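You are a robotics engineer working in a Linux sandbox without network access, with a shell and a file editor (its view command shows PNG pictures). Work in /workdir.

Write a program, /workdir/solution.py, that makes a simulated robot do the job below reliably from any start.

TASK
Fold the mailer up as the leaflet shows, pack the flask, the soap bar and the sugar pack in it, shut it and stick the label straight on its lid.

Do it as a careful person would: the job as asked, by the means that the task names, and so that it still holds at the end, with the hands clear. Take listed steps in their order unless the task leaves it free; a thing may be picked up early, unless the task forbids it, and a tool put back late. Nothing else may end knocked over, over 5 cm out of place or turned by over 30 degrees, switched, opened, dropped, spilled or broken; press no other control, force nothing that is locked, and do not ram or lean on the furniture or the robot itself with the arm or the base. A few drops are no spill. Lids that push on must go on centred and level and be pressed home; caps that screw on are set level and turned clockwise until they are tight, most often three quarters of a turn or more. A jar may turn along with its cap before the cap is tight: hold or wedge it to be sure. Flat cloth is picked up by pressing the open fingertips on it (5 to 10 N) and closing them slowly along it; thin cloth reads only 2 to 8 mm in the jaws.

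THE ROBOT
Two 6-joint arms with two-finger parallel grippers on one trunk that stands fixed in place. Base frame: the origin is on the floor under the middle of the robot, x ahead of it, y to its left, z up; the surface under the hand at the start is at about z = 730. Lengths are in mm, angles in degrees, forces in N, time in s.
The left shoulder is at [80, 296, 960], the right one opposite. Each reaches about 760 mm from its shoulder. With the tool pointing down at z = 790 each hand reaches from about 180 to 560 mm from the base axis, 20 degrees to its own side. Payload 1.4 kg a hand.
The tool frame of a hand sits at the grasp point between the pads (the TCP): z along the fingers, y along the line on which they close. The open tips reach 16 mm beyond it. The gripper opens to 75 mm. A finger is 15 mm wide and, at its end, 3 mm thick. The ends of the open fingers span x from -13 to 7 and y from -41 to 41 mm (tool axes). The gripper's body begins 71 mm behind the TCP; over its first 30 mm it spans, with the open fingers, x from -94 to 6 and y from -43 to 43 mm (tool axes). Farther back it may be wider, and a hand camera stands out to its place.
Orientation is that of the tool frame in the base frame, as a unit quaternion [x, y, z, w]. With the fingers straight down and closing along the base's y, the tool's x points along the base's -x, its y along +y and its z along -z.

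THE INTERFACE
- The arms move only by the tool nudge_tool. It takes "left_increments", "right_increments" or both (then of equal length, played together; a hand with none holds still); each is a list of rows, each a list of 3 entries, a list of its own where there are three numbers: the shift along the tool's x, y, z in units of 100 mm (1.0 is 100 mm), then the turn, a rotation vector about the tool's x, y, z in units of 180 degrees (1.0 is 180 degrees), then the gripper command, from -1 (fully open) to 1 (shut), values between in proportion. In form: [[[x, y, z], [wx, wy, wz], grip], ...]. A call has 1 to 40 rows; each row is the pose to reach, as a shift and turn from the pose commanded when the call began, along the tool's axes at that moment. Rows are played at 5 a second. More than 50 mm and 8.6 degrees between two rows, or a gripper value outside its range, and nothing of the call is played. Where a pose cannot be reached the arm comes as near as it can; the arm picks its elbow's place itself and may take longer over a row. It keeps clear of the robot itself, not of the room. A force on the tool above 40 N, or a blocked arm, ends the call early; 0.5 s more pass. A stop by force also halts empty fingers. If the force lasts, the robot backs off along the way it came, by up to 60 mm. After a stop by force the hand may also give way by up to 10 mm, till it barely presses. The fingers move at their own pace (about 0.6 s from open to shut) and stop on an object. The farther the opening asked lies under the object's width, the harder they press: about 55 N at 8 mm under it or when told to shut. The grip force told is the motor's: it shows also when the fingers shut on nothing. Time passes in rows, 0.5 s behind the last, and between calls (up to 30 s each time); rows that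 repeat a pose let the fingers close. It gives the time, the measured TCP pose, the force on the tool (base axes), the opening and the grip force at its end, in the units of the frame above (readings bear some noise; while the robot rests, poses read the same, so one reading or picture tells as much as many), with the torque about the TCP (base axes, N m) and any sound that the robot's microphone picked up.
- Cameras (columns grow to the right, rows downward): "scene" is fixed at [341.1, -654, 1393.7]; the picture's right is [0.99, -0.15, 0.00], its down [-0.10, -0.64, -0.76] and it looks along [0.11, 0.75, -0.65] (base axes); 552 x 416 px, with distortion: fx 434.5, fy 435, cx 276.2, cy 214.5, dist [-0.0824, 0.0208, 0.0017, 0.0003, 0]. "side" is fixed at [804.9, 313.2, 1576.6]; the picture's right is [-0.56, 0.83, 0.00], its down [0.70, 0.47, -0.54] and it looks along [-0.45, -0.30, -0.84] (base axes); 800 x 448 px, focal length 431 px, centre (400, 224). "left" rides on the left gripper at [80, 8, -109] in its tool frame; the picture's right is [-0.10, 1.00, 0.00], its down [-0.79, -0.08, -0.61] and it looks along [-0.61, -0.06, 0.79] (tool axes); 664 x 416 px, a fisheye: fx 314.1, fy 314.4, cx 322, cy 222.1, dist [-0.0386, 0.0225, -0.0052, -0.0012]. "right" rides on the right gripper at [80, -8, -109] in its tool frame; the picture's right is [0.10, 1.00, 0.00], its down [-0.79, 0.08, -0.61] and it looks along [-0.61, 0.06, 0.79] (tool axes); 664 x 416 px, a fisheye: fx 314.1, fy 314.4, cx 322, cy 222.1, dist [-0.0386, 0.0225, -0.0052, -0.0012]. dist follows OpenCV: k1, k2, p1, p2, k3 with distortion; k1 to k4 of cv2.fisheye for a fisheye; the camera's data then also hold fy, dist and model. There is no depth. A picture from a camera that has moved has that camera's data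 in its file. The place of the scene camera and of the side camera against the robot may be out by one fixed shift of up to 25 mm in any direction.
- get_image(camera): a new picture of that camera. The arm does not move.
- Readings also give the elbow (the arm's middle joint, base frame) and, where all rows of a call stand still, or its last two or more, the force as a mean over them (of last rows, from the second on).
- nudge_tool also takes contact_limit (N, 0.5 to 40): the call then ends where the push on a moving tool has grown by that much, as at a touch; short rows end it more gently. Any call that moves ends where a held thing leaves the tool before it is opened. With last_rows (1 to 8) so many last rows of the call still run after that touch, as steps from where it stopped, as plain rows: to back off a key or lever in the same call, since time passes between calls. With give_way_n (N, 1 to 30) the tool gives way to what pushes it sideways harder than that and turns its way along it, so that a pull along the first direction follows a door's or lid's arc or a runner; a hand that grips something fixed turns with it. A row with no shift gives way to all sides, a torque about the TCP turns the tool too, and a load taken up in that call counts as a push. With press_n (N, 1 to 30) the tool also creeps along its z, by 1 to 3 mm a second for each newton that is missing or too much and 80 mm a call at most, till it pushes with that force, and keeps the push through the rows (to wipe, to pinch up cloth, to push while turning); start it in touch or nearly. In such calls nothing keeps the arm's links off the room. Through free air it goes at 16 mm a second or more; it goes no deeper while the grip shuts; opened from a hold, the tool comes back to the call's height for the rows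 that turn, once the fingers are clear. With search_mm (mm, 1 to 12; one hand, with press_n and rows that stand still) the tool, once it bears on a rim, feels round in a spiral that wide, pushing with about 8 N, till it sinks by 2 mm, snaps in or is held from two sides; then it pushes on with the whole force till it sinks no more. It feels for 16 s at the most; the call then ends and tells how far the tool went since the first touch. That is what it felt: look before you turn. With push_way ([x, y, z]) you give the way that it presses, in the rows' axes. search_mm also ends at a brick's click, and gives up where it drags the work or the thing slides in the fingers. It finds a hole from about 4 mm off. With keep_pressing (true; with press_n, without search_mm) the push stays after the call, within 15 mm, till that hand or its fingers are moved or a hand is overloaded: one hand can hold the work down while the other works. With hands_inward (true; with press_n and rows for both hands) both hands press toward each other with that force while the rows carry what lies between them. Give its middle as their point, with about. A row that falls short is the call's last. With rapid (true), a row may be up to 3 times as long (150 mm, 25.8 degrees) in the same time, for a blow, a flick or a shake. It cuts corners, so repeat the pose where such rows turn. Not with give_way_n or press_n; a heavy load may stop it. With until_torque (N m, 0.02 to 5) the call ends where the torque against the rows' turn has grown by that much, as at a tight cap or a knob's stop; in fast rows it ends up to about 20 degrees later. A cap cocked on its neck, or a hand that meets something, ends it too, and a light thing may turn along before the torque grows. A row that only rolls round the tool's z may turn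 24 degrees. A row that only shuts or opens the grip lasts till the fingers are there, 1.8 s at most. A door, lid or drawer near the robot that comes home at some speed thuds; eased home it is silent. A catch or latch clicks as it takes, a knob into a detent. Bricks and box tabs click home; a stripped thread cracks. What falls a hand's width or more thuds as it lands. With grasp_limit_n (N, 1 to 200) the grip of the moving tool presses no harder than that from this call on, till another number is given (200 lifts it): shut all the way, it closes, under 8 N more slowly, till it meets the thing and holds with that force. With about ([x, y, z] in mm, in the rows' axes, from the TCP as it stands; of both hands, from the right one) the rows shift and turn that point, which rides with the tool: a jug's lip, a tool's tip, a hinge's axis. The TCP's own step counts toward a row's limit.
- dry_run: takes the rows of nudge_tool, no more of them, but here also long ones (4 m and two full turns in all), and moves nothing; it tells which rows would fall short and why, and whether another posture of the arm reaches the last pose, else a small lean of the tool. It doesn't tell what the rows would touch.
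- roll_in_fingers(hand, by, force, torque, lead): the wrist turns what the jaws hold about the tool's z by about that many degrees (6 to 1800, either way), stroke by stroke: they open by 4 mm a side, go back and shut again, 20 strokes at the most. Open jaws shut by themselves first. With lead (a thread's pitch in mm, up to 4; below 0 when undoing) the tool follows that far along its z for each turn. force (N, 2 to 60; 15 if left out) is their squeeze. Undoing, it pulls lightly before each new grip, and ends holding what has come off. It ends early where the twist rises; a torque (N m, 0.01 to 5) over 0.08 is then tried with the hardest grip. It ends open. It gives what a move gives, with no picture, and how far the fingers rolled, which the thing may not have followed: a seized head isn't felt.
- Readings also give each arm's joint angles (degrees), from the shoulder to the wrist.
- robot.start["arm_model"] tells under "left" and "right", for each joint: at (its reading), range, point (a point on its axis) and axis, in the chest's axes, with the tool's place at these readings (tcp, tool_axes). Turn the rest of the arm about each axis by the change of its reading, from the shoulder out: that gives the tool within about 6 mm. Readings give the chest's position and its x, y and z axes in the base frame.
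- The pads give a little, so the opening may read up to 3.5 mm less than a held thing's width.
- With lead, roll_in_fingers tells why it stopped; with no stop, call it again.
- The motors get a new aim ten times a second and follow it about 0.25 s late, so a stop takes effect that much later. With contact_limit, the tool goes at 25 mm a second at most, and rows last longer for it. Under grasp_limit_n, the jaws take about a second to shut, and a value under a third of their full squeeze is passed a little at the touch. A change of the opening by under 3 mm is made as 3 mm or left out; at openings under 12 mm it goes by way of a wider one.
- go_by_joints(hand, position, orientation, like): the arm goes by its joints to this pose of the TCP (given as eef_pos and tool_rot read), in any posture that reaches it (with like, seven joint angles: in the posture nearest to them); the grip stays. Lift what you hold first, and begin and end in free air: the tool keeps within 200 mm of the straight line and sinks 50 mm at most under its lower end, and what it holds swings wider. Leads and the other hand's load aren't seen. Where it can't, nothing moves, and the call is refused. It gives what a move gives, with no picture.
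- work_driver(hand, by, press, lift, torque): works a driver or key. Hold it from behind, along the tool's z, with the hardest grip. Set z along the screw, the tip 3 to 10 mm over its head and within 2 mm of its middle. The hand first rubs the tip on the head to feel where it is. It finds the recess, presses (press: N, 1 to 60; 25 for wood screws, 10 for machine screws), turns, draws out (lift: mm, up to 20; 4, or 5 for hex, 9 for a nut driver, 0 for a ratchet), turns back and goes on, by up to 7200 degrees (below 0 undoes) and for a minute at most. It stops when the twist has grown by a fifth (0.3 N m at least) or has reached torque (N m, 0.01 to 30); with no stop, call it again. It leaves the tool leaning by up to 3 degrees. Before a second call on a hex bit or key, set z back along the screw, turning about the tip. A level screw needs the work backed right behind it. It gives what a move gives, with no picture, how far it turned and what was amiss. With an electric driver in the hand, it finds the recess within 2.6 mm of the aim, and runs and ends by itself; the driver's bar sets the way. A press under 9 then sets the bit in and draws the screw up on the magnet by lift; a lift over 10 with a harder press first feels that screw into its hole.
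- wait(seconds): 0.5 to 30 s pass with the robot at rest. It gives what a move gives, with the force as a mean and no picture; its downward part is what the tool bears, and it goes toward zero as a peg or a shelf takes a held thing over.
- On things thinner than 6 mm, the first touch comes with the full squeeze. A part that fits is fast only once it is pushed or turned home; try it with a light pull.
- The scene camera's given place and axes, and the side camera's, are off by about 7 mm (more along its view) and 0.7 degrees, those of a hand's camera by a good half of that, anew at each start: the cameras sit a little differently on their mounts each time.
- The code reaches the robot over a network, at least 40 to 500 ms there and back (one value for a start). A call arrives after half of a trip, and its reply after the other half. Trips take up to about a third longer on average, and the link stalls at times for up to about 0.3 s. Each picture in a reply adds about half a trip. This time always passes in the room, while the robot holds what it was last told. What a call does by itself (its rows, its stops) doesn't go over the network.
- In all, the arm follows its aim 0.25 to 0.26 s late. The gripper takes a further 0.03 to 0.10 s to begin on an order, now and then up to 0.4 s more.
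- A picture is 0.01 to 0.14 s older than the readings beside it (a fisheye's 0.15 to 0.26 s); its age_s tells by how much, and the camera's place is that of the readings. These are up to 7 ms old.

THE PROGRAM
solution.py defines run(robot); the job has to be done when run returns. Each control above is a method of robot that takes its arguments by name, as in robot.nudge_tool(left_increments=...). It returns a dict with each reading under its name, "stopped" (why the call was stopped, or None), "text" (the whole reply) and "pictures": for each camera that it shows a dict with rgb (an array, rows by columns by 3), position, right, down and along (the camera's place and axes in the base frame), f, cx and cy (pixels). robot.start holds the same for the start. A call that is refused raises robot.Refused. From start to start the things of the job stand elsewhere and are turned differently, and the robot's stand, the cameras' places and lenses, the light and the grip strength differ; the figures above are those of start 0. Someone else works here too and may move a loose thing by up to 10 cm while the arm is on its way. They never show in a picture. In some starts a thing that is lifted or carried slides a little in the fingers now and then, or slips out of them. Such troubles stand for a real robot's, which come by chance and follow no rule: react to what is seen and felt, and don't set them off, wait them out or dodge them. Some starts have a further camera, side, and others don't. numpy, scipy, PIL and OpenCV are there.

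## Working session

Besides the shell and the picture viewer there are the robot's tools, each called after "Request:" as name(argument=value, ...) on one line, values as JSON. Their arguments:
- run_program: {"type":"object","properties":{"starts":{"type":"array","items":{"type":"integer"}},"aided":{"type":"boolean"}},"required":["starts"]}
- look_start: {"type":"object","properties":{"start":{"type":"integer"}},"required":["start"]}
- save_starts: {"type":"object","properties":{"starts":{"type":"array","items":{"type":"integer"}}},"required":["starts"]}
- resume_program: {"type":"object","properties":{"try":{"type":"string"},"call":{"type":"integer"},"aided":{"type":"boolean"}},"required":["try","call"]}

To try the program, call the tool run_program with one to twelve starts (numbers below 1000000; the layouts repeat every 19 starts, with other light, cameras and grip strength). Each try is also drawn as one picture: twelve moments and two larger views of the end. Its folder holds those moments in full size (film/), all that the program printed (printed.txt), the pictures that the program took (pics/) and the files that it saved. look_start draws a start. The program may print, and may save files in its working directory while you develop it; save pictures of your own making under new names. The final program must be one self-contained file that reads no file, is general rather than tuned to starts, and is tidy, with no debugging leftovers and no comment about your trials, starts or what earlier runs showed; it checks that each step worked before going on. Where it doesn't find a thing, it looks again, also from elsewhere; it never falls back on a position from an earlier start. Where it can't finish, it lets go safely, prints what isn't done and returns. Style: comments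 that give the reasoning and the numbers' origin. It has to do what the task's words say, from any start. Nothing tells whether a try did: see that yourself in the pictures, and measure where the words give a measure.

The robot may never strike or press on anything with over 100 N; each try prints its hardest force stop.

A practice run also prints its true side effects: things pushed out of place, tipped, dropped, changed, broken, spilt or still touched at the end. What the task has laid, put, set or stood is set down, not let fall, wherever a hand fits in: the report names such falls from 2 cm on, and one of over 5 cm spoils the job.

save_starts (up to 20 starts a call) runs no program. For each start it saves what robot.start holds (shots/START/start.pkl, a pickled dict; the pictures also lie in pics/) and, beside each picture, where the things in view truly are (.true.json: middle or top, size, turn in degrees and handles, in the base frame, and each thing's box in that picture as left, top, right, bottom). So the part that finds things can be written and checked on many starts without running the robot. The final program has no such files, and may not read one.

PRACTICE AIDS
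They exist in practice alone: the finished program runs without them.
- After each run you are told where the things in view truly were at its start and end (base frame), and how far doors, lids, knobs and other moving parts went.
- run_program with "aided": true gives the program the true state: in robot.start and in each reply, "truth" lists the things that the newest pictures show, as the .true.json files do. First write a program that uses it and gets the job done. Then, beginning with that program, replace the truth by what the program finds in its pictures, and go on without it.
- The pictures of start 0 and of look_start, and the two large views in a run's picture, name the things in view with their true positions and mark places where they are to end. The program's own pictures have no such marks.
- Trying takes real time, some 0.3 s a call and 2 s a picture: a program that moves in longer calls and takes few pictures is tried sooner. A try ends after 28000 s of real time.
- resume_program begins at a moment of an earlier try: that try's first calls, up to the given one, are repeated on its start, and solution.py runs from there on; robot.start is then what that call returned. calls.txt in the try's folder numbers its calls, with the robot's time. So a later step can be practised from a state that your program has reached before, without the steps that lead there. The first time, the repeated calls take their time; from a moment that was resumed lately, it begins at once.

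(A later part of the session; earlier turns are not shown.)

```bash
cd /workdir && cp -r src old/src_ctx14a && cat tools/ed.py && cat tools/mocks.sh tools/mocksum.sh && sed -n 1,200p tools/mock.py | cut -c1-220
```

```text
def sub(f,a,b,n=1):
    f=f if '/' in f else f'/workdir/src/{f}.py'
    s=open(f).read(); assert s.count(a)==n or (n==0 and a in s),(f,a,s.count(a)); open(f,'w').write(s.replace(a,b))
def put(f,start,end,new):
    """replace from `start` up to (not including) `end` (None: the file's end)"""
    f=f if '/' in f else f'/workdir/src/{f}.py'
    s=open(f).read(); assert s.count(start)==1,(start,s.count(start)); a=s.index(start); b=len(s) if end is None else s.index(end,a+1); open(f,'w').write(s[:a]+new+s[b:])
#!/bin/bash
# mocks.sh starts... : the planning-only mock on many layouts, two at a time
export OMP_NUM_THREADS=1 OPENBLAS_NUM_THREADS=1; mkdir -p /tmp/mock; cp /workdir/solution.py /tmp/mock/sol.py; export SOL=/tmp/mock/sol.py
printf '%s\n' "$@" | xargs -P 2 -I{} sh -c 'python3 /workdir/tools/mock.py {} > /tmp/mock/{}.txt 2>&1'
#!/bin/bash
for n in "$@"; do echo "== $n $(tail -1 /tmp/mock/$n.txt) slides $(grep -c 'ee place' /tmp/mock/$n.txt)"; grep -E "Trouble|BAD|GIVEN|Error|line [0-9]| -0\.[1-9]$" /tmp/mock/$n.txt | cut -c1-150 | awk '{k=$0; sub(/^\[[0-9]*\] /,"",k)} !s[k]++' | head -${N:-6}; done
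"""kinematic dry run of solution.py: prints reach failures and clearance violations"""
import os,sys,pickle,glob,time,json,numpy as np
n=sys.argv[1] if len(sys.argv)>1 else 12
os.makedirs(f'/tmp/mock/{n}',exist_ok=True); os.chdir(f'/tmp/mock/{n}')
g={'__name__':'sol','MOCK':True}; exec(compile(open(os.environ.get('SOL','/workdir/solution.py')).read(),'solution.py','exec'),g)
n=sys.argv[1] if len(sys.argv)>1 else 12
st=pickle.load(open(f'/workdir/shots/{n}/start.pkl','rb'))
st['truth']=[t for f in glob.glob(f'/workdir/shots/{n}/pics/*.true.json') for t in json.load(open(f))['things']]
class R:
    start=st; Refused=ZeroDivisionError
    def reply(s):
        r={k:v for k,v in st.items() if k not in('pictures','arm_model','truth')}; r['text']=''
        for h,a in s.d.bot.arms.items():
            r[h+'_joint angles']=np.insert(a.goal,2,0); r[h+'_grip_width']=a.opening
        return r
    def nudge_tool(s,**k): return s.reply()
    def wait(s,**k): return s.reply()
    def go_by_joints(s,**k): return s.reply()
    def get_image(s,camera): return dict(text='',stopped=None,pictures={camera:st['pictures'][camera]})
g['Tracker'].observe=lambda s,p,*a,**k:(setattr(p,'fit',(999,999,0,np.zeros(6))),999)[1]
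g['Tracker'].search=lambda s,p,c:None
g['square_up']=lambda p,T:T
g['find']=lambda p,looks,T,*a:(0.9,T)
g['match']=lambda p,looks,T,*a:(0.9,T)
TT={t['name']:t for t in st['truth']}
def tp(k,z=0): return g['pose']([*TT[k]['centre'][:2],730+z],g['rot']('z',TT[k]['yaw']))
g['find_anywhere']=lambda ps,k,m:(0.9,tp(k,-g['BOUNDS'][k][0][2]))
g['find_blank']=lambda p:(0.9,tp('mailer'))
FOOT={0:727,1:671,2:679,3:685,4:747,5:673,6:670,7:676,8:612,9:625,10:727,11:651,12:670,13:625,14:696,15:636,16:642,17:691,18:670}
g['match']=lambda p,looks,T,*a:(0.9,g['pose']([FOOT[int(n)],T[1,3],730],T[:3,:3]) if looks is g['LEAFLET_FOOT'] else T)
g['draw_arm']=lambda *a:None
_init=g['Tracker'].__init__
def init(s,arms):
    _init(s,arms); rng=np.random.default_rng(int(n)+100*int(os.environ.get('SEED',0)))
    for h in arms: s.x[s.block[h]]=rng.normal(0,g['ARM_SPREAD'])*0.8
    s.adopt(s.x,s.P)
g['Tracker'].__init__=init
_check=g['Bot'].check
g['Bot'].check=lambda s,c,t:_check(s,c or 'no hand' not in t,t)
_prise=g['Folder'].fold_flat
g['Folder'].fold_flat=lambda s,name,least,peak:g['Rehearsal'].fold_flat(s,name,least,peak)
follow=g['Bot'].follow
def line():
    import inspect
    return [f'{f.function}:{f.lineno}' for f in inspect.stack() if f.filename=='solution.py' and f.function not in('go','went','creep')][:2]
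def checked(s,hand,joints,openings,**k):
    a=s.arms[hand]; lag=a.lag.copy(); follow(s,hand,joints,openings,**k); o=s.posture(g['other'](hand)); worst={}
    for i in list(range(0,len(joints),4))+[-1]:
        read=g['balls'](a,joints[i]+a.push,openings[i]); true=g['placed'](a,joints[i],openings[i])[1]; x=true[2*len(g['ROUGH_FINGER']):]
        v={'arms':g['distance'](true,o[1])-15,'guard':g['distance'](read,o[0])-35,'plat':np.min(np.maximum(read[:,0]-164,read[:,2]-900)-read[:,3]),'table':np.min(x[:,2]-x[:,3])-738+9*bool(len(a.load)),'joint':a.leeway(jo
        for kk,x in v.items(): worst[kk]=min(worst.get(kk,1e9),x)
    bad={kk:round(x) for kk,x in worst.items() if x<-3}
    if bad: d.say('BAD',hand,line(),bad)
g['Bot'].follow=checked
r=R(); d=g['Dev'](r); r.d=d; t=time.time()
try: g['experiment'](d); msg=f"mock ok, calls {d.n-g['N0']}, {time.time()-t:.0f} s"
except Exception:
    import traceback; msg='\n'.join([l[:170] for l in traceback.format_exc().split('\n') if '~' not in l and '^' not in l][-8:])
d.txt.flush(); print(*[l[:170] for l in open('log.txt').read().split('\n') if l and 'look' not in l and 'MARK' not in l and '] l [' not in l and '] r [' not in l],msg,sep='\n')
```

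```bash
cd /workdir && cat > /tmp/e1.py <<'E'
import sys; sys.path.insert(0,'/workdir/tools')
from ed import *
# ---- tracker
sub('track','''def silhouette(picture, rims):
    """The pixels that these closed lines of points enclose."""
    mask =''','''def card_votes(picture):
    """1 where the picture shows card, 0 where an arm is in the way, and else -1."""
    return np.float32(np.where(is_card(cv2.blur(picture.colour, (3, 3))), 1.0, picture.covered - 1.0))


def silhouette(picture, M, angles):
    """The pixels that the mailer covers."""
    poses = panel_poses(M, angles)
    rims = [apply(poses[name], RIMS[name]) for name in PANELS]
    mask =''')
sub('track','''"""A Kalman filter over the arms' errors, the fixed cameras' errors and the mailer's state."""
''','''"""A Kalman filter over the arms' errors, the fixed cameras' errors and the mailer's state."""
    SURE = 0.01     # the spread of what pictures are not to change
''')
sub('track',"[100, 100, 0.01, 0.01, 0.01, 20] + [0.01] * len(CREASES)","[100, 100, *[self.SURE] * 3, 20, *[self.SURE] * len(CREASES)]")
sub('track','''        for crease, angle in changed.items():
            self.expect(mailer[6 + CREASES.index(crease)], angle, spread)
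''','''        for crease, angle in changed.items():
            # A top strip is too narrow for its angle to be seen; it is known by feel.
            self.expect(mailer[6 + CREASES.index(crease)], angle, self.SURE if 'top' in crease else spread)

    def fix(self, angles):
        self.loosen(0, angles, self.SURE)

    @property
    def loose(self):
        """The angles of the creases that have been folded and are not yet locked."""
        spreads = np.sqrt(np.diag(self.P))[self.block['mailer'][6:]]
        return {name: angle for (name, angle), spread in zip(self.angles.items(), spreads) if spread > 2 * self.SURE}
''')
sub('track',"for name in creases] + (","for name in creases if name in self.loose] + (")
put('track',"        votes = [np.float32(np.where(is_card","            return agreement - 60",'''        votes = [card_votes(p) * np.float32(np.linalg.norm(p.T[:3, 3] - self.M[:3, 3]) / p.f[0]) for p in pictures]

        def score(y):
            agreement = sum(np.vdot(vote, silhouette(p, *self.unpack(y))) for p, vote in zip(pictures, votes))
''')
put('track','''        """Take these pictures in, starting from what was expected''','''        trials = [(copy.copy(self)''','''        """Take these pictures in, starting from what was expected or, if that fits better, from the other angles given
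        or else from the result of a search. Returns how many edge points fit."""
        # Panels that stand get nudged by the hands, so they never become quite certain.
        for name, angle in self.loose.items():
            k = self.block['mailer'][6 + CREASES.index(name)]
            self.P[k, k] += angle > 10 and self.P[k, k] < 6
''')
sub('track','''        best = int(counts[-1] > counts[0] + 8)
        self.counts = counts
''','''        # Between two given shapes the silhouette has a say too: 300 pixels weigh as much as an edge point.
        merits = [count + bool(otherwise) * sum(np.vdot(card_votes(p), silhouette(p, trial.M, trial.angles)) for p in copies) / 300
                  for count, (trial, copies) in zip(counts, trials)]
        best = int(merits[-1] > merits[0] + (0 if otherwise else 8))
''')
sub('/workdir/exp/common.py',"    if otherwise and not MOCK: d.say('either', tr.counts)\n","")
# ---- fold
put('fold',"    def hold_front(self","        def place(hand, X, pitch):",'''    def hold_front(self, holders, places, move=np.eye(4), card_then=None):
        """Hold the front wall, and by it the mailer, with one of these hands, so far towards its own end.
        The hold has to fit after the given move as well. Returns the hand."""
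''')
sub('fold',"(move @ T, 35)], cards=[card, card, None])","(move @ T, 20)], cards=[card, card, card_then])")
put('fold',"    def hold_ear(self","        def place(hand, side, slant, flip):",'''    def set_front(self):
        """Turn the front wall in a pinch till its ears meet the side panels. It then stays at 82 degrees or more;
        at less, its ears would later hold the top strips up."""
        def swing(angle):
            A, B = [panel_poses(self.tracker.M, {'front': front})['front'] for front in (max(self.tracker.angles['front'], 83), angle)]
            return B @ inv(A)

        hand = self.hold_front(HANDS, (-25, 5, -55, 35), swing(145), self.card({'front': 145}))
        path = [swing(angle) @ self.here(hand) for angle in (85, 100, 115, 130, 145)]
        self.go(hand, *path, speed=8, push=-4 * UP)
        self.dwell()
        self.check_hold(hand)
        self.go(hand, *path[-2::-1], speed=8)
        self.let_go(hand)
        self.look(hand, moved=8, changed={'front': 84}, spread=2)

    def hold_ear(self, move):
        """Hold the blank by a back ear that stands, in a way that fits after the move as well. Returns the hand."""
        card = self.card()

''')
sub('pack','''            hand = self.hold_front(HANDS, (30, 65), site) if self.tracker.angles['front'] > 70 else self.hold_ear(site)
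''','''            move = site @ inv(self.tracker.M)
            hand = self.hold_front(HANDS, (30, 65), move) if self.tracker.angles['front'] > 66 else self.hold_ear(move)
''')
sub('fold','''Start gives the first one from the angles at rest."""''','''Start gives the first one from the angles at rest.
        Tells whether the hand has got to all of them; the card can stand up like a strut and hold it off."""''')
put('fold',"        last = first()\n","    def raise_side",'''        last, missed = first(), 0
        for stop in stops:
            self.go(side, *[place(pitch, *row) for row in np.linspace(last, stop, 6)[1:]], speed=8, hold=8,
                    push=-8 * UP if stop[1] < 10 else None)
            last, missed = stop, max(missed, gap(self.arms[side].true_pose(), place(pitch, *stop))[0])
            if stop[2] > 90:
                self.dwell()
        self.let_go(side, min(opening, 44), 80)
        return missed < 25

''')
put('fold',"        self.swing_side(side, 56,","    def raise_back",'''        broken = self.swing_side(side, 56, lambda outer, top, inner: (168, outer, top + 0.55 * inner, 0),
                                 (170, 2, 60, 0), (170, 4, 116, 0), (171, 62, 60, 0), (171, 35, 62, 0))
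        self.look(side, moved=4, changed=side_angles(side, (25, 64, 19) if broken else (53, 7, 16)), spread=3)

''')
sub('fold',"        self.go(side, self.here(side), opening=[7.5], hold=5)\n","        self.go(side, self.here(side), opening=0, grasp_limit_n=13, hold=5)\n")
put('fold',"    def close_side(self","    # ------------------------------------------------------------ the lid",'''    def press_home(self, side, X, clicks):
        """Press on a rolled side's ridge with the shut fingers, so far from the box's middle."""
        def place(lean, bearing, Z=66):
            return self.at([SIDES[side] * X, -4, Z], rot('x', lean) @ upright(bearing))

        def rating(*option):
            return self.rate(side, [(place(*option), 0, TIP), (place(*option, 110), 0)], self.posture(other(side)), [self.card()] * 2)

        option = self.choose([(lean, bearing + turn) for turn in (0, 30, -30) for lean in (8, 15, -8, -15) for bearing in (0, 180)],
                             rating, f'the {side} ridge')
        self.approach(side, lambda: place(*option, 110), 0)
        self.creep(side, place(*option), 36 * UP)
        self.press_tabs(side, (8, 12, 16, 20, 25), clicks)
        self.go(side, place(*option, 110))

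    def close_side(self, side, clicks):
        """Roll a side while the other hand holds the box, till so many tabs have clicked. An ear whose wall leans out by over
        6 degrees holds the top strip up; a holder that has the other side's ears then draws both walls upright."""
        def stays():
            self.look(side, moved=4, changed=side_angles(side, ROLLED), spread=1, otherwise=side_angles(side, SPRUNG))
            return self.tracker.angles[side + ' outer'] > 75

        holder = other(side)
        for _ in range(4):
            try:
                self.go(holder, self.here(holder), push=-10 * UP)
                self.roll(side)
                T = self.here(side)
                self.seat(side, clicks)
                if self.clicks < clicks and self.tracker.angles[holder + ' outer'] < 75:
                    self.go(side, self.here(side), T, T, opening=[14, 14, 0], speed=5, grasp_limit_n=30, hold=5)    # clamps the ears meanwhile
                    for Y in (-16, 20):
                        self.draw_down(holder, Y)
                    self.seat(side, clicks)
            except Failure as trouble:
                print(f'Trouble with rolling the {side} side: {trouble}')
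                self.anchor(side)
            self.let_go(side, 30, 40, 45)
            for X in (97, 93, 101):
                if self.clicks < clicks and stays():
                    self.press_home(side, X, clicks)
            if self.clicks >= clicks:
                self.tracker.fix({**side_angles(side, ROLLED), 'front': 89, 'back': 89})
                return
        raise Failure(f'the tabs of the {side} side do not click home')

''')
sub('fold',"((170, 10, 1), (175, 20, 1), (180, 33, 1), (180, 18, -1), (180, 33, -1))]","((170, 10, 1), (175, 20, 1), (180, 18, -1))]")
sub('fold',"changed={side + ' wing': 94, 'lid': 0})","changed={side + ' wing': 97, 'lid': 0}, spread=2, otherwise={side + ' wing': 12})")
sub('fold',"changed={'tuck': 60, 'lid': 0})","changed={'tuck': 64, 'lid': 0}, spread=4)")
sub('fold',"changed={'lid': 88, 'tuck': 89})","changed={'lid': 91, 'tuck': 88}, spread=2, otherwise={'lid': 50, 'tuck': 70})")
# ---- pack
sub('pack','''    held = None         # the thing that is being carried, the hand and its grip
''','''    held = None         # the thing that is being carried, the hand and its grip
    lifted = None       # the item that was picked up last
''')
sub('pack',"        self.travel(hand, place(*option), 75)\n        return self.picture(hand)","        self.travel(hand, place(*option), None if self.held and self.held[1] == hand else 75)\n        return self.picture(hand)")
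sub('pack',"        arm.load, self.held = apply(inv(self.grip(*grip)), thing.skin()), (name, hand, grip)","        arm.load, self.held, self.lifted = apply(inv(self.grip(*grip)), thing.skin()), (name, hand, grip), name")
put('pack',"    def put_back(self):","    def lies_in_box",'''    def put_back(self):
        """Set the item that is being carried down where it was taken, unless it has slipped out."""
        name, hand, grip = self.held
        if self.arms[hand].width > 35 and self.arms[hand].squeeze > 3:
            T = self.things[name].T @ self.grip(*grip)
            self.travel(hand, pose(50 * UP) @ T)
            self.go(hand, T, speed=8)
            self.unload()
            self.let_go(hand, 70)
        self.unload()

''')
put('pack','''        """Put an item into the box. One that''',"    def set_in",'''        """Put an item into the box. One that has slipped out of the jaws may have landed there."""
        hand = nearer(self.things[name].T)
        if self.lifted != name or not self.lies_in_box(hand, name):
            self.take(name)
            self.set_in(*self.held)
            self.check(self.lies_in_box(hand, name), f'the {name} does not lie in the box')
        del self.things[name]

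''')
put('pack',"    def laying_pose(self","    def choose_label_grip",'''    def laying_pose(self, grip, Y, Z, opening=0, lean=45):
        """The lower fingertip this far from where it holds the laid label."""
        bearing, most, pitch = grip
        return self.at(self.LABEL_SPOT + [0, Y - 12, Z], rot('x', min(lean, most)) @ upright(bearing, pitch),
                       [0, cos(bearing) * opening / 2, 16]) 

    def pinning_pose(self, grip, opening):
        """The hand leaning back a little, so that the upper fingertip stands on the laid label."""
        return self.laying_pose(grip, 22 - opening * cos(8), opening * sin(8) + 5 * abs(sin(grip[2])), opening, -8)

''')
sub('pack',"[0, cos(bearing) * opening / 2, 16]) \n","[0, cos(bearing) * opening / 2, 16])\n")
put('pack',"            keys = [(T, 20), (pose(-18","        return self.choose(self.LABEL_GRIPS",'''            keys = [(T, 20), (pose(-18 * L[:3, 1]) @ T, 20), (self.laying_pose(grip, 7, 70), 0), (self.laying_pose(grip, 0, 3, 22), 22),
                    (self.pinning_pose(grip, 56), 56)]
            return self.rate(nearer(L), keys, cards=[card] * 5, but=['label'])

''')
sub('pack','''lower the label on to the lid; then draw the lower finger out from under it."""''','''lower the label on to the lid. It sticks to the lower finger,
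        so the upper one pins it down while the jaws open."""''')
put('pack',"        self.go(hand, self.laying_pose(grip, 0, 3, 16), opening=[16]","    def find_label",'''        self.go(hand, self.laying_pose(grip, 0, 3, 22), opening=[22], speed=4, hold=4)
        self.go(hand, self.laying_pose(grip, 0, 4, 22, 20), self.pinning_pose(grip, 22), speed=6)
        for opening in (22, 56):
            self.go(hand, self.pinning_pose(grip, opening), opening=[opening], push=-7 * UP, speed=4, hold=4)
        self.go(hand, self.here(hand))
        self.go(hand, pose(40 * UP) @ self.here(hand), speed=8)

''')
# ---- job
sub('job',"    def crease_end(self",'''    def straighten_front(self, site):
        self.shift(site)
        self.set_front()
        self.require('front', 76)

    def crease_end(self''')
put('job',"        if self.lacks('left outer', 75):\n","    def load(self, site, name):\n        if name in",'''        if self.lacks('left outer', 75):
            self.clear_way([site])
            # While the lid lies flat, the leaflet may keep the blank short of its site.
            self.shift(max((pose([-back, 0, 0]) @ site for back in range(0, 100, 5)), key=lambda M: min(self.clearance(M), 8)))
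            self.park('left')
            self.raise_back('left', site)
        if self.clicks < 2:
            self.hold_back_ear('right')
            self.close_side('left', 2)
            self.let_go('right', 30, 40, 50)
            self.look('right', moved=4, changed={'right outer': 18, 'right inner': 25}, spread=5)

    def fold_right_side(self, site):
        if self.clicks < 4:
            self.shift(site)
            self.hold_side('left')
            self.close_side('right', 4)
            self.let_go('left', 30)
        for hand in HANDS:
            self.park(hand)
        self.look('scene', moved=3, changed={'lid': 0}, spread=2)

''')
sub('job','''        """Let go of the card and take both hands away."""
        for hand, arm in self.arms.items():
            if arm.adrift:
                self.anchor(hand)
            if not len(arm.load) and self.spare''','''        """Set down a carried item, let go of the card and take both hands away."""
        for hand, arm in self.arms.items():
            if arm.adrift:
                self.anchor(hand)
            if len(arm.load):
                self.put_back()
            if self.spare''')
put('job','''        """After a mishap, look at the mailer from both''',"    def perform",'''        """After a mishap, look at the mailer from both sides. Till a side is locked, the back wall sinks when it is let go."""
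        sunk = {'back': 38, **side_angles('left', SPRUNG)} if self.clicks < 2 and not self.lacks('back', 45) else None
        for hand, otherwise in zip(HANDS, (sunk, None)):
            self.peer(hand, self.tracker.M[:3, 3], 300, (30, 45))
            self.look(hand, 'scene', moved=15, changed=self.tracker.loose, spread=5, otherwise=otherwise)

''')
sub('job','''    def seat(self, side, clicks):
        self.press_tabs(side, [19], clicks)
        self.clicks = clicks
''','''    def press_tabs(self, side, forces, clicks):
        self.go(side, self.here(side), push=-14 * UP)

    def draw_down(self, side, Y):
        pass

    def press_home(self, side, X, clicks):
        super().press_home(side, X, clicks)
        self.clicks = clicks
''')
sub('job',"'front', 74, 150),\n","'front', 70, 150),\n          ('setting the front wall upright', 'straighten_front'),\n")
sub('job',"          ('locking the sides', 'lock_sides'),\n","")
sub('job',"('raise_panel', 'crease_end',","('raise_panel', 'straighten_front', 'crease_end',")
sub('job','''        if job.held and job.held[0] in ITEMS:
            job.put_back()
''','')
E
python3 /tmp/e1.py && grep -n "silhouette(" src/*.py | cut -c1-140; python3 tools/build.py all && tools/mocks.sh 0 9 && tools/mocksum.sh 0 9; grep -E "site|front wall|ridge|wing|label" /tmp/mock/0.txt | cut -c1-80 | paste -sd' '
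```

```text
src/track.py:36:def silhouette(picture, M, angles):
src/track.py:172:            agreement = sum(np.vdot(vote, silhouette(p, *self.unpack(y))) for p, vote in zip(pictures, votes))
src/track.py:203:        merits = [count + bool(otherwise) * sum(np.vdot(card_votes(p), silhouette(p, trial.M, trial.angles)) for p in copie
== 0 mock ok, calls 1707, 112 s slides 0
[326] left back ear 36 86 -0.1
[337] right back ear 35 -0.1
[366] BAD left ['press_tabs:1610', 'seat:1618'] {'plat': -9}
[372] BAD right ['draw_down:1570', 'close_side:1652'] {'plat': -12}
[651] Trouble with raising the back wall and rolling the left side: the tabs of the left side do not click home
[1707] GIVEN UP 11
== 9 mock ok, calls 498, 60 s slides 0
[241] Trouble with raising the front wall: no hand can get at the front panel
[394] right side 18 -0.1
[405] Trouble with creasing the right end: no hand can get at the right side
[498] GIVEN UP 10
[88] site 371 35 -127 [88] site 371 35 -127 [119] site 371 35 -127 [150] site 371 5 -94 [193] site 371 5 -94 [226] site 371 5 -94 [226] front wall right 5 34 0.3 [238] site 371 5 -94 [238] front wall right 72 34 1 [277] site 371 5 -94 [277] front wall left 72 34 1 [317] site 371 5 -94 [385] left ridge 15 -30 0.9 [461] left ridge 15 -30 0.9 [537] left ridge 15 -30 0.9 [613] left ridge 15 -30 0.9 [665] site 371 5 -94 [732] left ridge 15 -30 0.9 [808] left ridge 15 -30 0.9 [884] left ridge 15 -30 0.9 [960] left ridge 15 -30 0.9 [1012] site 371 5 -94 [1094] left ridge 15 -30 0.9 [1170] left ridge 15 -30 0.9 [1246] left ridge 15 -30 0.9 [1322] left ridge 15 -30 0.9 [1374] site 371 5 -94 [1441] left ridge 15 -30 0.9 [1517] left ridge 15 -30 0.9 [1593] left ridge 15 -30 0.9 [1669] left ridge 15 -30 0.9
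```

```bash
cd /workdir && python3 - <<'E'
import sys; sys.path.insert(0,'/workdir/tools')
from ed import *
sub('/workdir/tools/mock.py',"follow=g['Bot'].follow\n","""_ph=g['Folder'].press_home
def ph(s,side,X,clicks): _ph(s,side,X,clicks); s.clicks=clicks
g['Folder'].press_home=ph
follow=g['Bot'].follow
""")
E
grep -vE "find|DONE" /tmp/mock/9.txt | cut -c1-90 | sed -n 8,70p | paste -sd'|'
```

```text
[130] ck ear left left 0 1 1|[144] left inner panel left 0 -1 15 38 0.3|[172] site 233 122 -52|[172] ck ear left right 0 1 1|[186] right inner panel left 0 -1 30 45 0.7|[201] right inner panel left 8 -1 30 45 0.5|[214] site 323 152 -88|[216] soap bar left 0 0 1|[227] ck ear left right 0 1 1|[241] Trouble with raising the front wall: no hand can get at the front panel|[251] site 313 92 -61|[251] ck ear left left 0 1 1|[266] front panel left -85 1 15 38 0.3|[281] front panel left -85 1 30 38 0.5|[294] site 313 92 -79|[294] front wall right 30 34 1|[306] front wall left -25 34 0.5|[319] site 313 92 -88|[319] front wall right 30 34 1|[331] front wall right 72 34 1|[337] left front ear 90 30 10 0.8|[343] left side 0 1|[370] site 323 142 -88|[370] front wall left 30 34 0.7|[382] front wall left 72 34 1|[388] right front ear 90 30 0 1|[394] right side 18 -0.1|[405] Trouble with creasing the right end: no hand can get at the right side|[418] site 323 142 -88|[418] front wall left 72 34 1|[425] right side 18 -0.0|[436] Trouble with creasing the right end: no hand can get at the right side|[449] site 323 142 -88|[449] front wall left 72 34 1|[456] right side 18 -0.0|[467] Trouble with creasing the right end: no hand can get at the right side|[480] site 323 142 -88|[480] front wall left 72 34 1|[487] right side 18 -0.0|[498] Trouble with creasing the right end: no hand can get at the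 right side|[498] GIVEN UP 10|mock ok, calls 498, 60 s
```

```bash
cd /workdir && export OMP_NUM_THREADS=1 && sed -n 24,52p tools/lib.py | cut -c1-250 && cat > /tmp/w9.py <<'E'
import sys; sys.path.insert(0,'/workdir/tools')
import lib
from lib import *
lib.folder=lambda r:'/tmp/mock/9'
b=up(bot_from('x','end')); print(b.tracker.M[:2,3],yaw(b.tracker.M)); side='right'; s=1
for pitch in (0,10,18,25,34):
  for stop in ((168,37,21,0),(170,2,60,0),(170,4,105,0),(170,4,116,0),(171,62,60,0),(171,85,30,0)):
    T=b.pinch_pose(side+' inner',(s*stop[0],0),90+s*(90-pitch),s,side_angles(side,stop[1:]))
    print(pitch,stop[1:3],round(b.rate(side,[(T,3)]),2),end=' | ')
  print()
T=b.pinch_pose(side+' inner',(170,0),90+(90-18),s,side_angles(side,(2,60,0))); print(why(b,side,T,3))
E
python3 /tmp/w9.py
```

```text
def bot_from(run,mark):
    def build(o):
        if isinstance(o,tuple) and len(o)==3 and isinstance(o[0],str) and o[0]=='OBJ':
            x=object.__new__(globals()[o[1]]); x.__dict__.update({k:build(v) for k,v in o[2].items()}); return x
        if isinstance(o,dict): return {k:build(v) for k,v in o.items()}
        return o
    b=build(pickle.load(open(folder(run)+f'/mark_{mark}.pkl','rb'))[1]); b.tracker.arms=b.arms; return b
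def set_state(b,ex):
    b.tracker.x=ex['x'].copy()
    for h in HANDS:
        a=b.arms[h]; a.q=ex[h]['q']; a.way=ex[h]['way']; a.errors=ex['x'][b.tracker.block[h]]
def up(b):
    b.__class__=globals().get('Packer',Folder); b.things=getattr(b,'things',{})
    for a in b.arms.values(): a.straight=a.chain(STRAIGHT); a.load=np.zeros((0,3)); a.push=getattr(a,'push',np.zeros(6))
    return b
def why(b,hand,T,opening=0,beside=None,card=None,tip=None):
    a=b.arms[hand]; q=a.solve(T,0); read,true=b.posture(hand,T,opening,tip); free=true[2*len(ROUGH_FINGER):]
    v=dict(joint=a.leeway(q),plat=np.min(np.maximum(read[:,0]-164,read[:,2]-900)-read[:,3]),table=np.min(free[:,2]-free[:,3])-738)
    if beside is not None: v.update(guard=distance(read,beside[0])-35,arms=distance(true,beside[1])-15)
    if card is not None: v['card']=np.min(card.query(free[:,:3])[0]-free[:,3]-4)
    for n,t in b.things.items(): v[n[:5]]=np.min(t.distance(true[:,:3])-true[:,3]-8)
    return f"{hand[0]} q{q.round().astype(int)} "+' '.join(f'{k}={x:.0f}' for k,x in v.items() if x<30)
def nearest(b,hand,T,opening,angles=None,n=3):
    """which panels are nearest to which part of the hand (tool coords)"""
    true=b.posture(hand,T,opening)[1]; out=[]
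    for name in PANELS:
        pts=card_points(b.tracker.M,{**b.tracker.angles,**(angles or {})},[name]); dd=cKDTree(pts).query(true[:,:3])[0]-true[:,3]-1.5; k=dd.argmin()
        out.append((dd[k],name,apply(inv(T),true[k,:3]).round().astype(int).tolist()))
    return ' '.join(f'{nm}:{d:.0f}{p}' for d,nm,p in sorted(out)[:n])Traceback (most recent call last):
  File "/tmp/w9.py", line 5, in <module>
    b=up(bot_from('x','end')); print(b.tracker.M[:2,3],yaw(b.tracker.M)); side='right'; s=1
         ~~~~~~~~^^^^^^^^^^^
  File "/workdir/tools/lib.py", line 30, in bot_from
    b=build(pickle.load(open(folder(run)+f'/mark_{mark}.pkl','rb'))[1]); b.tracker.arms=b.arms; return b
                        ~~~~^^^^^^^^^^^^^^^^^^^^^^^^^^^^^^^^^^^^^^
FileNotFoundError: [Errno 2] No such file or directory: '/tmp/mock/9/mark_end.pkl'
```

```bash
cd /workdir && export OMP_NUM_THREADS=1 && sed -i "s/b=up(bot_from('x','end'));/b=up(bot_from('x','9')); b.tracker.put(pose([323,142,730],rot('z',-88)));/" /tmp/w9.py && python3 /tmp/w9.py
```

```text
[323. 142.] -88.0
0 (37, 21) 1 | 0 (2, 60) 0.34 | 0 (4, 105) 1 | 0 (4, 116) 0.27 | 0 (62, 60) -2.94 | 0 (85, 30) -2.51 | 
10 (37, 21) 1 | 10 (2, 60) 0.13 | 10 (4, 105) 1 | 10 (4, 116) 1 | 10 (62, 60) -0.74 | 10 (85, 30) -0.3 | 
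18 (37, 21) 1 | 18 (2, 60) 0.08 | 18 (4, 105) 1 | 18 (4, 116) 1 | 18 (62, 60) 0.43 | 18 (85, 30) 0.86 | 
25 (37, 21) 1 | 25 (2, 60) 0.18 | 25 (4, 105) 0.94 | 25 (4, 116) 0.94 | 25 (62, 60) 0.85 | 25 (85, 30) 0.8 | 
34 (37, 21) 0.33 | 34 (2, 60) 0.3 | 34 (4, 105) 0.27 | 34 (4, 116) 0.28 | 34 (62, 60) 0.2 | 34 (85, 30) 0.15 | 
r q[ 36  32 133 -15  81  42] plat=26 label=1
```

```bash
cd /workdir && export OMP_NUM_THREADS=1 && cat >> /tmp/w9.py <<'E'
H=b.pinch_pose('front',(-72,-104),90-34,1,{'front':84}); bes=b.posture('left',H,3)
for pitch in (10,25):
  for stop in ((210,0,0,62),(210,95,0,5),(210,45,0,10),(168,37,21,0),(170,2,60,0),(170,3,68,0),(170,4,116,0),(171,62,60,0),(171,85,30,0)):
    T=b.pinch_pose(side+' inner',(s*stop[0],0),90+s*(90-pitch),s,side_angles(side,stop[1:])); print(pitch,stop,why(b,side,T,3,bes))
  for stop,w in (((210,0,0,62),36),((168,37,21,0),56)):
    T=b.pinch_pose(side+' inner',(s*stop[0],0),90+s*(90-pitch),s,side_angles(side,stop[1:])); print(pitch,'back',stop,why(b,side,T@pose([0,0,-80]),w,bes))
E
python3 /tmp/w9.py | tail -22
```

```text
10 (210, 0, 0, 62) r q[ 30  28 127   2  73  35] guard=25 label=-1
10 (210, 95, 0, 5) r q[ 54  50  61  71 106  52] joint=15 guard=25
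10 (210, 45, 0, 10) r q[ 30  21 127   5  68  38] guard=25
10 (168, 37, 21, 0) r q[ 34  29 125  -1  72  40] guard=25 label=24
10 (170, 2, 60, 0) r q[ 34  35 125  -3  75  39] guard=25 label=2
10 (170, 3, 68, 0) r q[ 37  35 119   8  83  39] guard=25 label=18
10 (170, 4, 116, 0) r q[ 53  63  66  70 119  53] joint=16 guard=25
10 (171, 62, 60, 0) r q[ 56  69  40  92 119  57] joint=-6 guard=19
10 (171, 85, 30, 0) r q[ 56  67  41  88 115  56] joint=-2 guard=23
10 back (210, 0, 0, 62) r q[ 26  11 130  18  72  31] plat=26 guard=25 label=28
10 back (168, 37, 21, 0) r q[ 29  13 129  14  70  36] plat=26 guard=25
25 (210, 0, 0, 62) r q[ 35  23 141 -20  85  42] plat=16 guard=25 label=9
25 (210, 95, 0, 5) r q[ 59  40  79  55 118  54] plat=11 guard=25
25 (210, 45, 0, 10) r q[ 35  15 141 -16  80  46] plat=15 guard=25
25 (168, 37, 21, 0) r q[ 39  25 139 -22  85  47] plat=15 guard=25 label=26
25 (170, 2, 60, 0) r q[ 39  31 138 -25  87  45] plat=16 guard=25 label=3
25 (170, 3, 68, 0) r q[ 42  30 133 -13  95  44] plat=15 guard=25 label=19
25 (170, 4, 116, 0) r q[ 58  54  83  53 130  53] plat=14 guard=-0 arms=18
25 (171, 62, 60, 0) r q[ 60  57  65  72 130  56] joint=14 plat=13 guard=-15 arms=-4
25 (171, 85, 30, 0) r q[ 61  55  66  68 126  56] joint=18 plat=12 guard=-4 arms=5
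25 back (210, 0, 0, 62) r q[ 33   0 148  -3  84  40] joint=25 plat=-18 guard=25
25 back (168, 37, 21, 0) r q[ 37   2 147  -8  83  46] joint=26 plat=-18 guard=25
```

```bash
cd /workdir && python3 - <<'E'
import sys; sys.path.insert(0,'/workdir/tools')
from ed import *
sub('fold',"(170, 2, 60, 0), (170, 4, 116, 0), (171, 62, 60, 0), (171, 35, 62, 0))","(170, 3, 66, 0), (170, 4, 114, 0), (171, 62, 50, 0), (171, 35, 60, 0))")
sub('/workdir/exp/common.py',"S = site0(b, *a); b.robot.say('site', *S[:2, 3].round().astype(int), round(yaw(S))); return S","S = site0(b, *a); r = Rehearsal(b, np.inf); getattr(r, a[0])(S, *a[1:]); b.robot.say('site', *S[:2, 3].round().astype(int), round(yaw(S)), f'c{r.want:.1f}'); return S")
E
python3 tools/build.py all && time tools/mocks.sh 0 1 2 3 4 5 6 7 8 9 10 11 12 13 14 15 && tools/mocksum.sh $(seq 0 15)
```

```text
== 0 mock ok, calls 872, 46 s slides 0
[326] left back ear 36 86 -0.1
[337] right back ear 35 -0.1
[366] BAD left ['press_tabs:1610', 'seat:1618'] {'plat': -9}
[372] BAD right ['draw_down:1570', 'close_side:1652'] {'plat': -12}
[427] BAD right ['press_tabs:1610', 'seat:1618'] {'plat': -10}
[428] BAD right ['press_tabs:1610', 'seat:1618'] {'plat': -22}
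== 1 mock ok, calls 885, 47 s slides 0
[340] left back ear 36 86 -0.1
[351] right back ear 35 -0.1
[386] BAD right ['draw_down:1570', 'close_side:1652'] {'plat': -5}
[414] BAD right ['let_go:1395', 'fold_body:2226'] {'guard': -17}
[441] BAD right ['press_tabs:1610', 'seat:1618'] {'plat': -10}
[522] Trouble with rolling the right side: the tabs of the right side do not click home
== 2 mock ok, calls 467, 27 s slides 0
[374] Trouble with creasing the right end: no hand can get at the right side
[467] GIVEN UP 10
== 3 mock ok, calls 909, 46 s slides 0
[229] BAD left ['prise:1341', 'fold_flat:2436'] {'plat': -6}
[230] BAD left ['prise:1344', 'fold_flat:2436'] {'plat': -4}
[364] left back ear 36 86 -0.1
[375] right back ear 35 -0.1
[387] BAD left ['travel:1178', 'approach:1184'] {'plat': -8}
[389] BAD left ['roll:1597', 'close_side:1646'] {'plat': -5}
== 4 mock ok, calls 736, 44 s slides 0
[364] left back ear 36 86 -0.1
[375] right back ear 35 -0.1
[476] BAD right ['press_tabs:1610', 'seat:1618'] {'plat': -8}
== 5 mock ok, calls 455, 20 s slides 0
[228] BAD right ['prise:1341', 'fold_flat:2436'] {'plat': -5}
[349] Trouble with creasing the right end: no hand can get at the right side
[455] GIVEN UP 10
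== 6 mock ok, calls 444, 18 s slides 0
[338] Trouble with creasing the right end: no hand can get at the right side
[444] GIVEN UP 10
== 7 mock ok, calls 431, 20 s slides 0
[325] Trouble with creasing the right end: no hand can get at the right side
[431] GIVEN UP 10
== 8 mock ok, calls 531, 39 s slides 0
[412] Trouble with creasing the right end: no hand can get at the right side
[531] GIVEN UP 10
== 9 mock ok, calls 498, 52 s slides 0
[241] Trouble with raising the front wall: no hand can get at the front panel
[405] Trouble with creasing the right end: no hand can get at the right side
[498] GIVEN UP 10
== 10 mock ok, calls 734, 49 s slides 0
[349] left back ear 36 86 -0.1
[360] right back ear 35 -0.1
[389] BAD left ['press_tabs:1610', 'seat:1618'] {'plat': -7}
[423] BAD right ['let_go:1395', 'fold_body:2226'] {'guard': -4}
== 11 mock ok, calls 468, 23 s slides 0
[375] Trouble with creasing the right end: no hand can get at the right side
[468] GIVEN UP 10
== 12 mock ok, calls 896, 50 s slides 0
[351] left back ear 36 86 -0.1
[362] right back ear 35 -0.1
[390] BAD left ['press_tabs:1610', 'seat:1618'] {'plat': -4}
[391] BAD left ['press_tabs:1610', 'seat:1618'] {'plat': -16}
[425] BAD right ['let_go:1395', 'fold_body:2226'] {'guard': -15}
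[533] Trouble with rolling the right side: the tabs of the right side do not click home
== 13 mock ok, calls 453, 27 s slides 0
[360] Trouble with creasing the right end: no hand can get at the right side
[453] GIVEN UP 10
== 14 mock ok, calls 905, 44 s slides 0
[360] left back ear 36 86 -0.1
[371] right back ear 35 -0.1
[400] BAD left ['press_tabs:1610', 'seat:1618'] {'plat': -3}
[461] BAD right ['press_tabs:1610', 'seat:1618'] {'plat': -9}
[542] Trouble with rolling the right side: the tabs of the right side do not click home
[905] GIVEN UP 12
== 15 mock ok, calls 468, 28 s slides 0
[264] BAD left ['prise:1341', 'fold_flat:2436'] {'plat': -8}
[265] BAD left ['prise:1344', 'fold_flat:2436'] {'plat': -6}
[375] Trouble with creasing the right end: no hand can get at the right side
[468] GIVEN UP 10
real	4m53.382s
user	9m36.449s
sys	0m4.280s
```

```bash
cd /workdir && export OMP_NUM_THREADS=1 && sed -i "s/^g\['draw_arm'\]=lambda \*a:None/g['draw_arm']=lambda *a:None\ng['card_votes']=lambda p:np.zeros(p.rgb.shape[:2],np.float32)/" tools/mock.py && grep -A8 "DONE 9" /tmp/mock/5.txt | cut -c1-100 | paste -sd'|'; sed -i "s#/tmp/mock/9#/tmp/mock/5#; s/ b.tracker.put(pose(\[323,142,730\],rot('z',-88)));//; s/(170,2,60,0),(170,3,68,0),(170,4,116,0),(171,62,60,0),(171,85,30,0))/(170,3,66,0),(170,4,114,0),(171,62,50,0),(171,35,60,0))/" /tmp/w9.py && python3 /tmp/w9.py | tail -20
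```

```text
[301] DONE 9 crease_end 1s|[301] site 350 -49 -103 c0.0|[304] sugar pack left -90 0 1|[315] front wall left 30 34 0.8|[326] front wall left 72 34 1|[332] right front ear 90 30 10 1|[338] right side 0 0.8|[349] Trouble with creasing the right end: no hand can get at the right side|[362] site 350 -49 -103 c0.0
10 (210, 0, 0, 62) r q[-13  17 147   4  65   7] joint=26 plat=-5 guard=25 label=7
10 (210, 95, 0, 5) r q[ 28  19 115  46 107  41] guard=25
10 (210, 45, 0, 10) r q[-13   9 146  14  58   8] joint=27 plat=-3 guard=25
10 (168, 37, 21, 0) r q[ -7  17 148   0  63  14] joint=25 plat=2 guard=25 label=14
10 (170, 3, 66, 0) r q[ -3  22 148  -3  74  15] joint=25 plat=3 guard=25 label=5
10 (170, 4, 114, 0) r q[ 25  36 122  33 121  39] guard=25
10 (171, 62, 50, 0) r q[ 27  27 118  43 116  41] guard=25
10 (171, 35, 60, 0) r q[ 16  18 135  22 102  29] plat=21 guard=25
10 back (210, 0, 0, 62) r q[-22   1 143  29  64  -3] joint=30 plat=5 guard=25
10 back (168, 37, 21, 0) r q[-17   0 145  26  61   3] joint=28 plat=4 guard=25
25 (210, 0, 0, 62) r q[-12  10 163 -21  68  15] joint=10 plat=-26 guard=25
25 (210, 95, 0, 5) r q[ 34  10 128  33 117  43] plat=17 guard=25
25 (210, 45, 0, 10) r q[-13  -2 162  -9  62  18] joint=11 plat=-22 guard=25
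25 (168, 37, 21, 0) r q[ -5  11 164 -27  69  24] joint=9 plat=-17 guard=25
25 (170, 3, 66, 0) r q[  0  17 163 -29  80  22] joint=10 plat=-18 guard=25 label=25
25 (170, 4, 114, 0) r q[ 31  30 135  16 130  39] plat=3 guard=19
25 (171, 62, 50, 0) r q[ 33  20 131  28 125  42] plat=10 guard=25
25 (171, 35, 60, 0) r q[ 21  10 148   4 111  31] joint=25 plat=-4 guard=25
25 back (210, 0, 0, 62) r q[-24 -18 163  12  63   3] joint=10 plat=-31 guard=25
25 back (168, 37, 21, 0) r q[-16 -19 165   7  63  13] joint=8 plat=-30 guard=25
```

```bash
cd /workdir && sed -i 's/grep -E "Trouble|BAD|GIVEN|Error|line \[0-9\]| -0\\.\[1-9\]$" \/tmp\/mock\/$n.txt/grep -E "Trouble|BAD|GIVEN|Error|line [0-9]| -0\\.[2-9]$| c[1-9]" \/tmp\/mock\/$n.txt | grep -vE "plat.: -(1?[0-9]|2[0-5])}"/' tools/mocksum.sh && time tools/mocks.sh $(seq 0 18) && N=4 tools/mocksum.sh $(seq 0 18)
```

```text
== 0 mock ok, calls 692, 45 s slides 0
[317] site 371 5 -94 c1.2
[447] BAD left ['let_go:1395', 'fold_right_side:2234'] {'guard': -6}
== 1 mock ok, calls 691, 45 s slides 0
[319] site 389 -23 -94 c1.2
[414] BAD right ['let_go:1395', 'fold_body:2226'] {'guard': -17}
== 2 mock ok, calls 774, 59 s slides 0
[390] site 386 17 -94 c1.2
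[483] BAD right ['let_go:1393', 'fold_body:2226'] {'guard': -6}
[484] BAD right ['let_go:1394', 'fold_body:2226'] {'guard': -6}
[485] BAD right ['let_go:1395', 'fold_body:2226'] {'guard': -10}
== 3 mock ok, calls 724, 45 s slides 0
[343] site 379 -58 -84 c1.2
[438] BAD right ['let_go:1395', 'fold_body:2226'] {'guard': -12}
== 4 mock ok, calls 736, 41 s slides 0
[343] site 380 -82 -94 c1.2
== 5 mock ok, calls 737, 44 s slides 0
[365] site 380 -49 -94 c1.2
[460] BAD right ['let_go:1395', 'fold_body:2226'] {'guard': -18}
== 6 mock ok, calls 808, 51 s slides 0
[354] site 384 -88 -93 c1.2
[709] Trouble with laying the label on the lid: the right hand cannot reach that far (joints [ 54.  55.  69.  90. 115. -47.])
[808] GIVEN UP 19
== 7 mock ok, calls 722, 49 s slides 0
[341] site 381 -43 -83 c1.3
== 8 mock ok, calls 897, 61 s slides 0
[428] site 406 60 -91 c9.8
[462] left back ear 51 86 -0.6
[798] Trouble with laying the label on the lid: the right hand cannot reach that far (joints [ 47.  63.  39.  88.  85. -53.])
[897] GIVEN UP 19
== 9 mock ok, calls 912, 79 s slides 0
[214] site 323 152 -88 c6.5
[241] Trouble with raising the front wall: no hand can get at the front panel
[421] site 393 92 -91 c1.3
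[516] BAD right ['let_go:1395', 'fold_body:2226'] {'guard': -7}
== 10 mock ok, calls 734, 43 s slides 0
[328] site 378 63 -97 c1.2
[423] BAD right ['let_go:1395', 'fold_body:2226'] {'guard': -4}
== 11 mock ok, calls 783, 57 s slides 0
[391] site 400 -14 -85 c1.2
[486] BAD right ['let_go:1395', 'fold_body:2226'] {'guard': -19}
[532] BAD right ['press_home:1631', 'close_side:1660'] {'guard': -4}
[533] BAD right ['press_home:1631', 'close_side:1660'] {'guard': -6}
== 12 mock ok, calls 703, 45 s slides 0
[330] site 373 9 -87 c1.2
[425] BAD right ['let_go:1395', 'fold_body:2226'] {'guard': -15}
== 13 mock ok, calls 741, 70 s slides 0
[376] site 373 -7 -87 c1.2
[519] BAD right ['press_home:1631', 'close_side:1660'] {'guard': -4}
[525] BAD right ['press_tabs:1611', 'press_home:1632'] {'guard': -4}
[529] BAD left ['let_go:1395', 'fold_right_side:2234'] {'guard': -29}
== 14 mock ok, calls 724, 44 s slides 0
[339] site 383 25 -95 c1.2
== 15 mock ok, calls 774, 52 s slides 0
[391] site 375 72 -87 c1.2
[452] BAD left ['press_tabs:1610', 'seat:1618'] {'plat': -31}
== 16 mock ok, calls 736, 49 s slides 0
[352] site 357 -44 -85 c1.2
== 17 mock ok, calls 717, 46 s slides 0
[326] site 412 48 -113 c1.2
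== 18 mock ok, calls 779, 53 s slides 0
[372] site 379 88 -95 c1.2
[467] BAD right ['let_go:1395', 'fold_body:2226'] {'guard': -9}
[468] site 369 48 -98 c3.2
[487] right side 30 -5 -0.2
real	8m27.792s
user	16m17.137s
sys	0m1.550s
```

```bash
cd /workdir && python3 - <<'E'
import sys; sys.path.insert(0,'/workdir/tools')
from ed import *
sub('fold',"""'front': 89, 'back': 89})
                return
""","""'front': 89, 'back': 89})
                return self.park(side)
""")
sub('pack',"        self.go(hand, pose(40 * UP) @ self.here(hand), speed=8)\n","        self.go(hand, self.laying_pose(grip, -34, 30, 56, 15), speed=8)\n")
sub('job',"""        square = [tuple(np.rint([(x - M[0, 3]) / 10, -share * M[1, 3] / 10, wrap(-90 - yaw(M)) / 3]).astype(int))
                  for x in (360, 330, 300) for share in (0, 1)]
        best = min([*square, (0, 0, 0)], key=cost)
""","""        seeds = [tuple(np.rint([(x - M[0, 3]) / 10, (y - M[1, 3]) / 10, wrap(turn - yaw(M)) / 3]).astype(int))
                 for turn in (-90, -62, -118) for x in (360, 330, 300) for y in (0, M[1, 3], 90, -90)]
        best = min([*seeds[:2], (0, 0, 0), *seeds[2:]], key=cost)
""")
E
cat > exp/lab.py <<'E'
RESCUE = False
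CAP = 900
def experiment(d):
    Packer.LABEL_SPOT = np.array([12, 1, 3.0])
    b = whole(d, 1)
    for st in STAGES[-2:]:
        try: b.perform(st[1])
        except Failure as e: d.say('FAIL', e); break
        finally:
            t, m = d.truth['label'], d.truth['mailer']
            d.say('LABEL', (rot('z', -m['yaw']) @ np.subtract(t['centre'], m['centre'])).round(), round(wrap(t['yaw'] - m['yaw'])), t['tilt'])
    b.withdraw()
E
python3 tools/build.py all && tools/mocks.sh 6 8 9 18 13 11 && N=4 tools/mocksum.sh 6 8 9 18 13 11; python3 tools/build.py lab && tools/mocks.sh 0 13 17 15 2 7 && for n in 0 13 17 15 2 7; do grep -E "label|FAIL|BAD|mock|Error" /tmp/mock/$n.txt | grep -v DONE| cut -c1-100 | paste -sd'|'; done
```

```text
== 6 mock ok, calls 797, 58 s slides 0
[341] site 404 -88 -81 c1.2
[707] Trouble with laying the label on the lid: the right hand cannot reach that far (joints [ 51.  65.  58.  88. 118. -53.])
[797] GIVEN UP 19
== 8 mock ok, calls 863, 56 s slides 0
[431] site 406 80 -91 c9.7
[478] left back ear 51 86 -0.6
== 9 mock ok, calls 826, 70 s slides 0
[397] site 423 112 -118 c10.9
[427] BAD right ['let_go:1395', 'raise_back:1531'] {'plat': -28}
[494] site 503 52 -142 c16.9
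[514] BAD right ['travel:1178', 'approach:1184'] {'plat': -30}
== 18 mock ok, calls 796, 59 s slides 0
[389] site 379 88 -95 c1.2
[486] site 369 48 -98 c3.2
[505] right side 30 -5 -0.2
== 13 mock ok, calls 747, 60 s slides 0
[352] site 373 -7 -87 c1.2
== 11 mock ok, calls 785, 62 s slides 0
[378] site 390 6 -94 c1.2
[58] label 0 50 0 1|[87] laid label left -90 0 1|mock ok, calls 115, 3 s
[58] FAIL no hand can get at the label|mock ok, calls 59, 1 s
[58] FAIL no hand can get at the label|mock ok, calls 59, 2 s
[58] FAIL no hand can get at the label|mock ok, calls 59, 1 s
[58] FAIL no hand can get at the label|mock ok, calls 59, 2 s
[58] label 0 35 -20 0.6|[85] laid label right -90 0 1|mock ok, calls 113, 2 s
```

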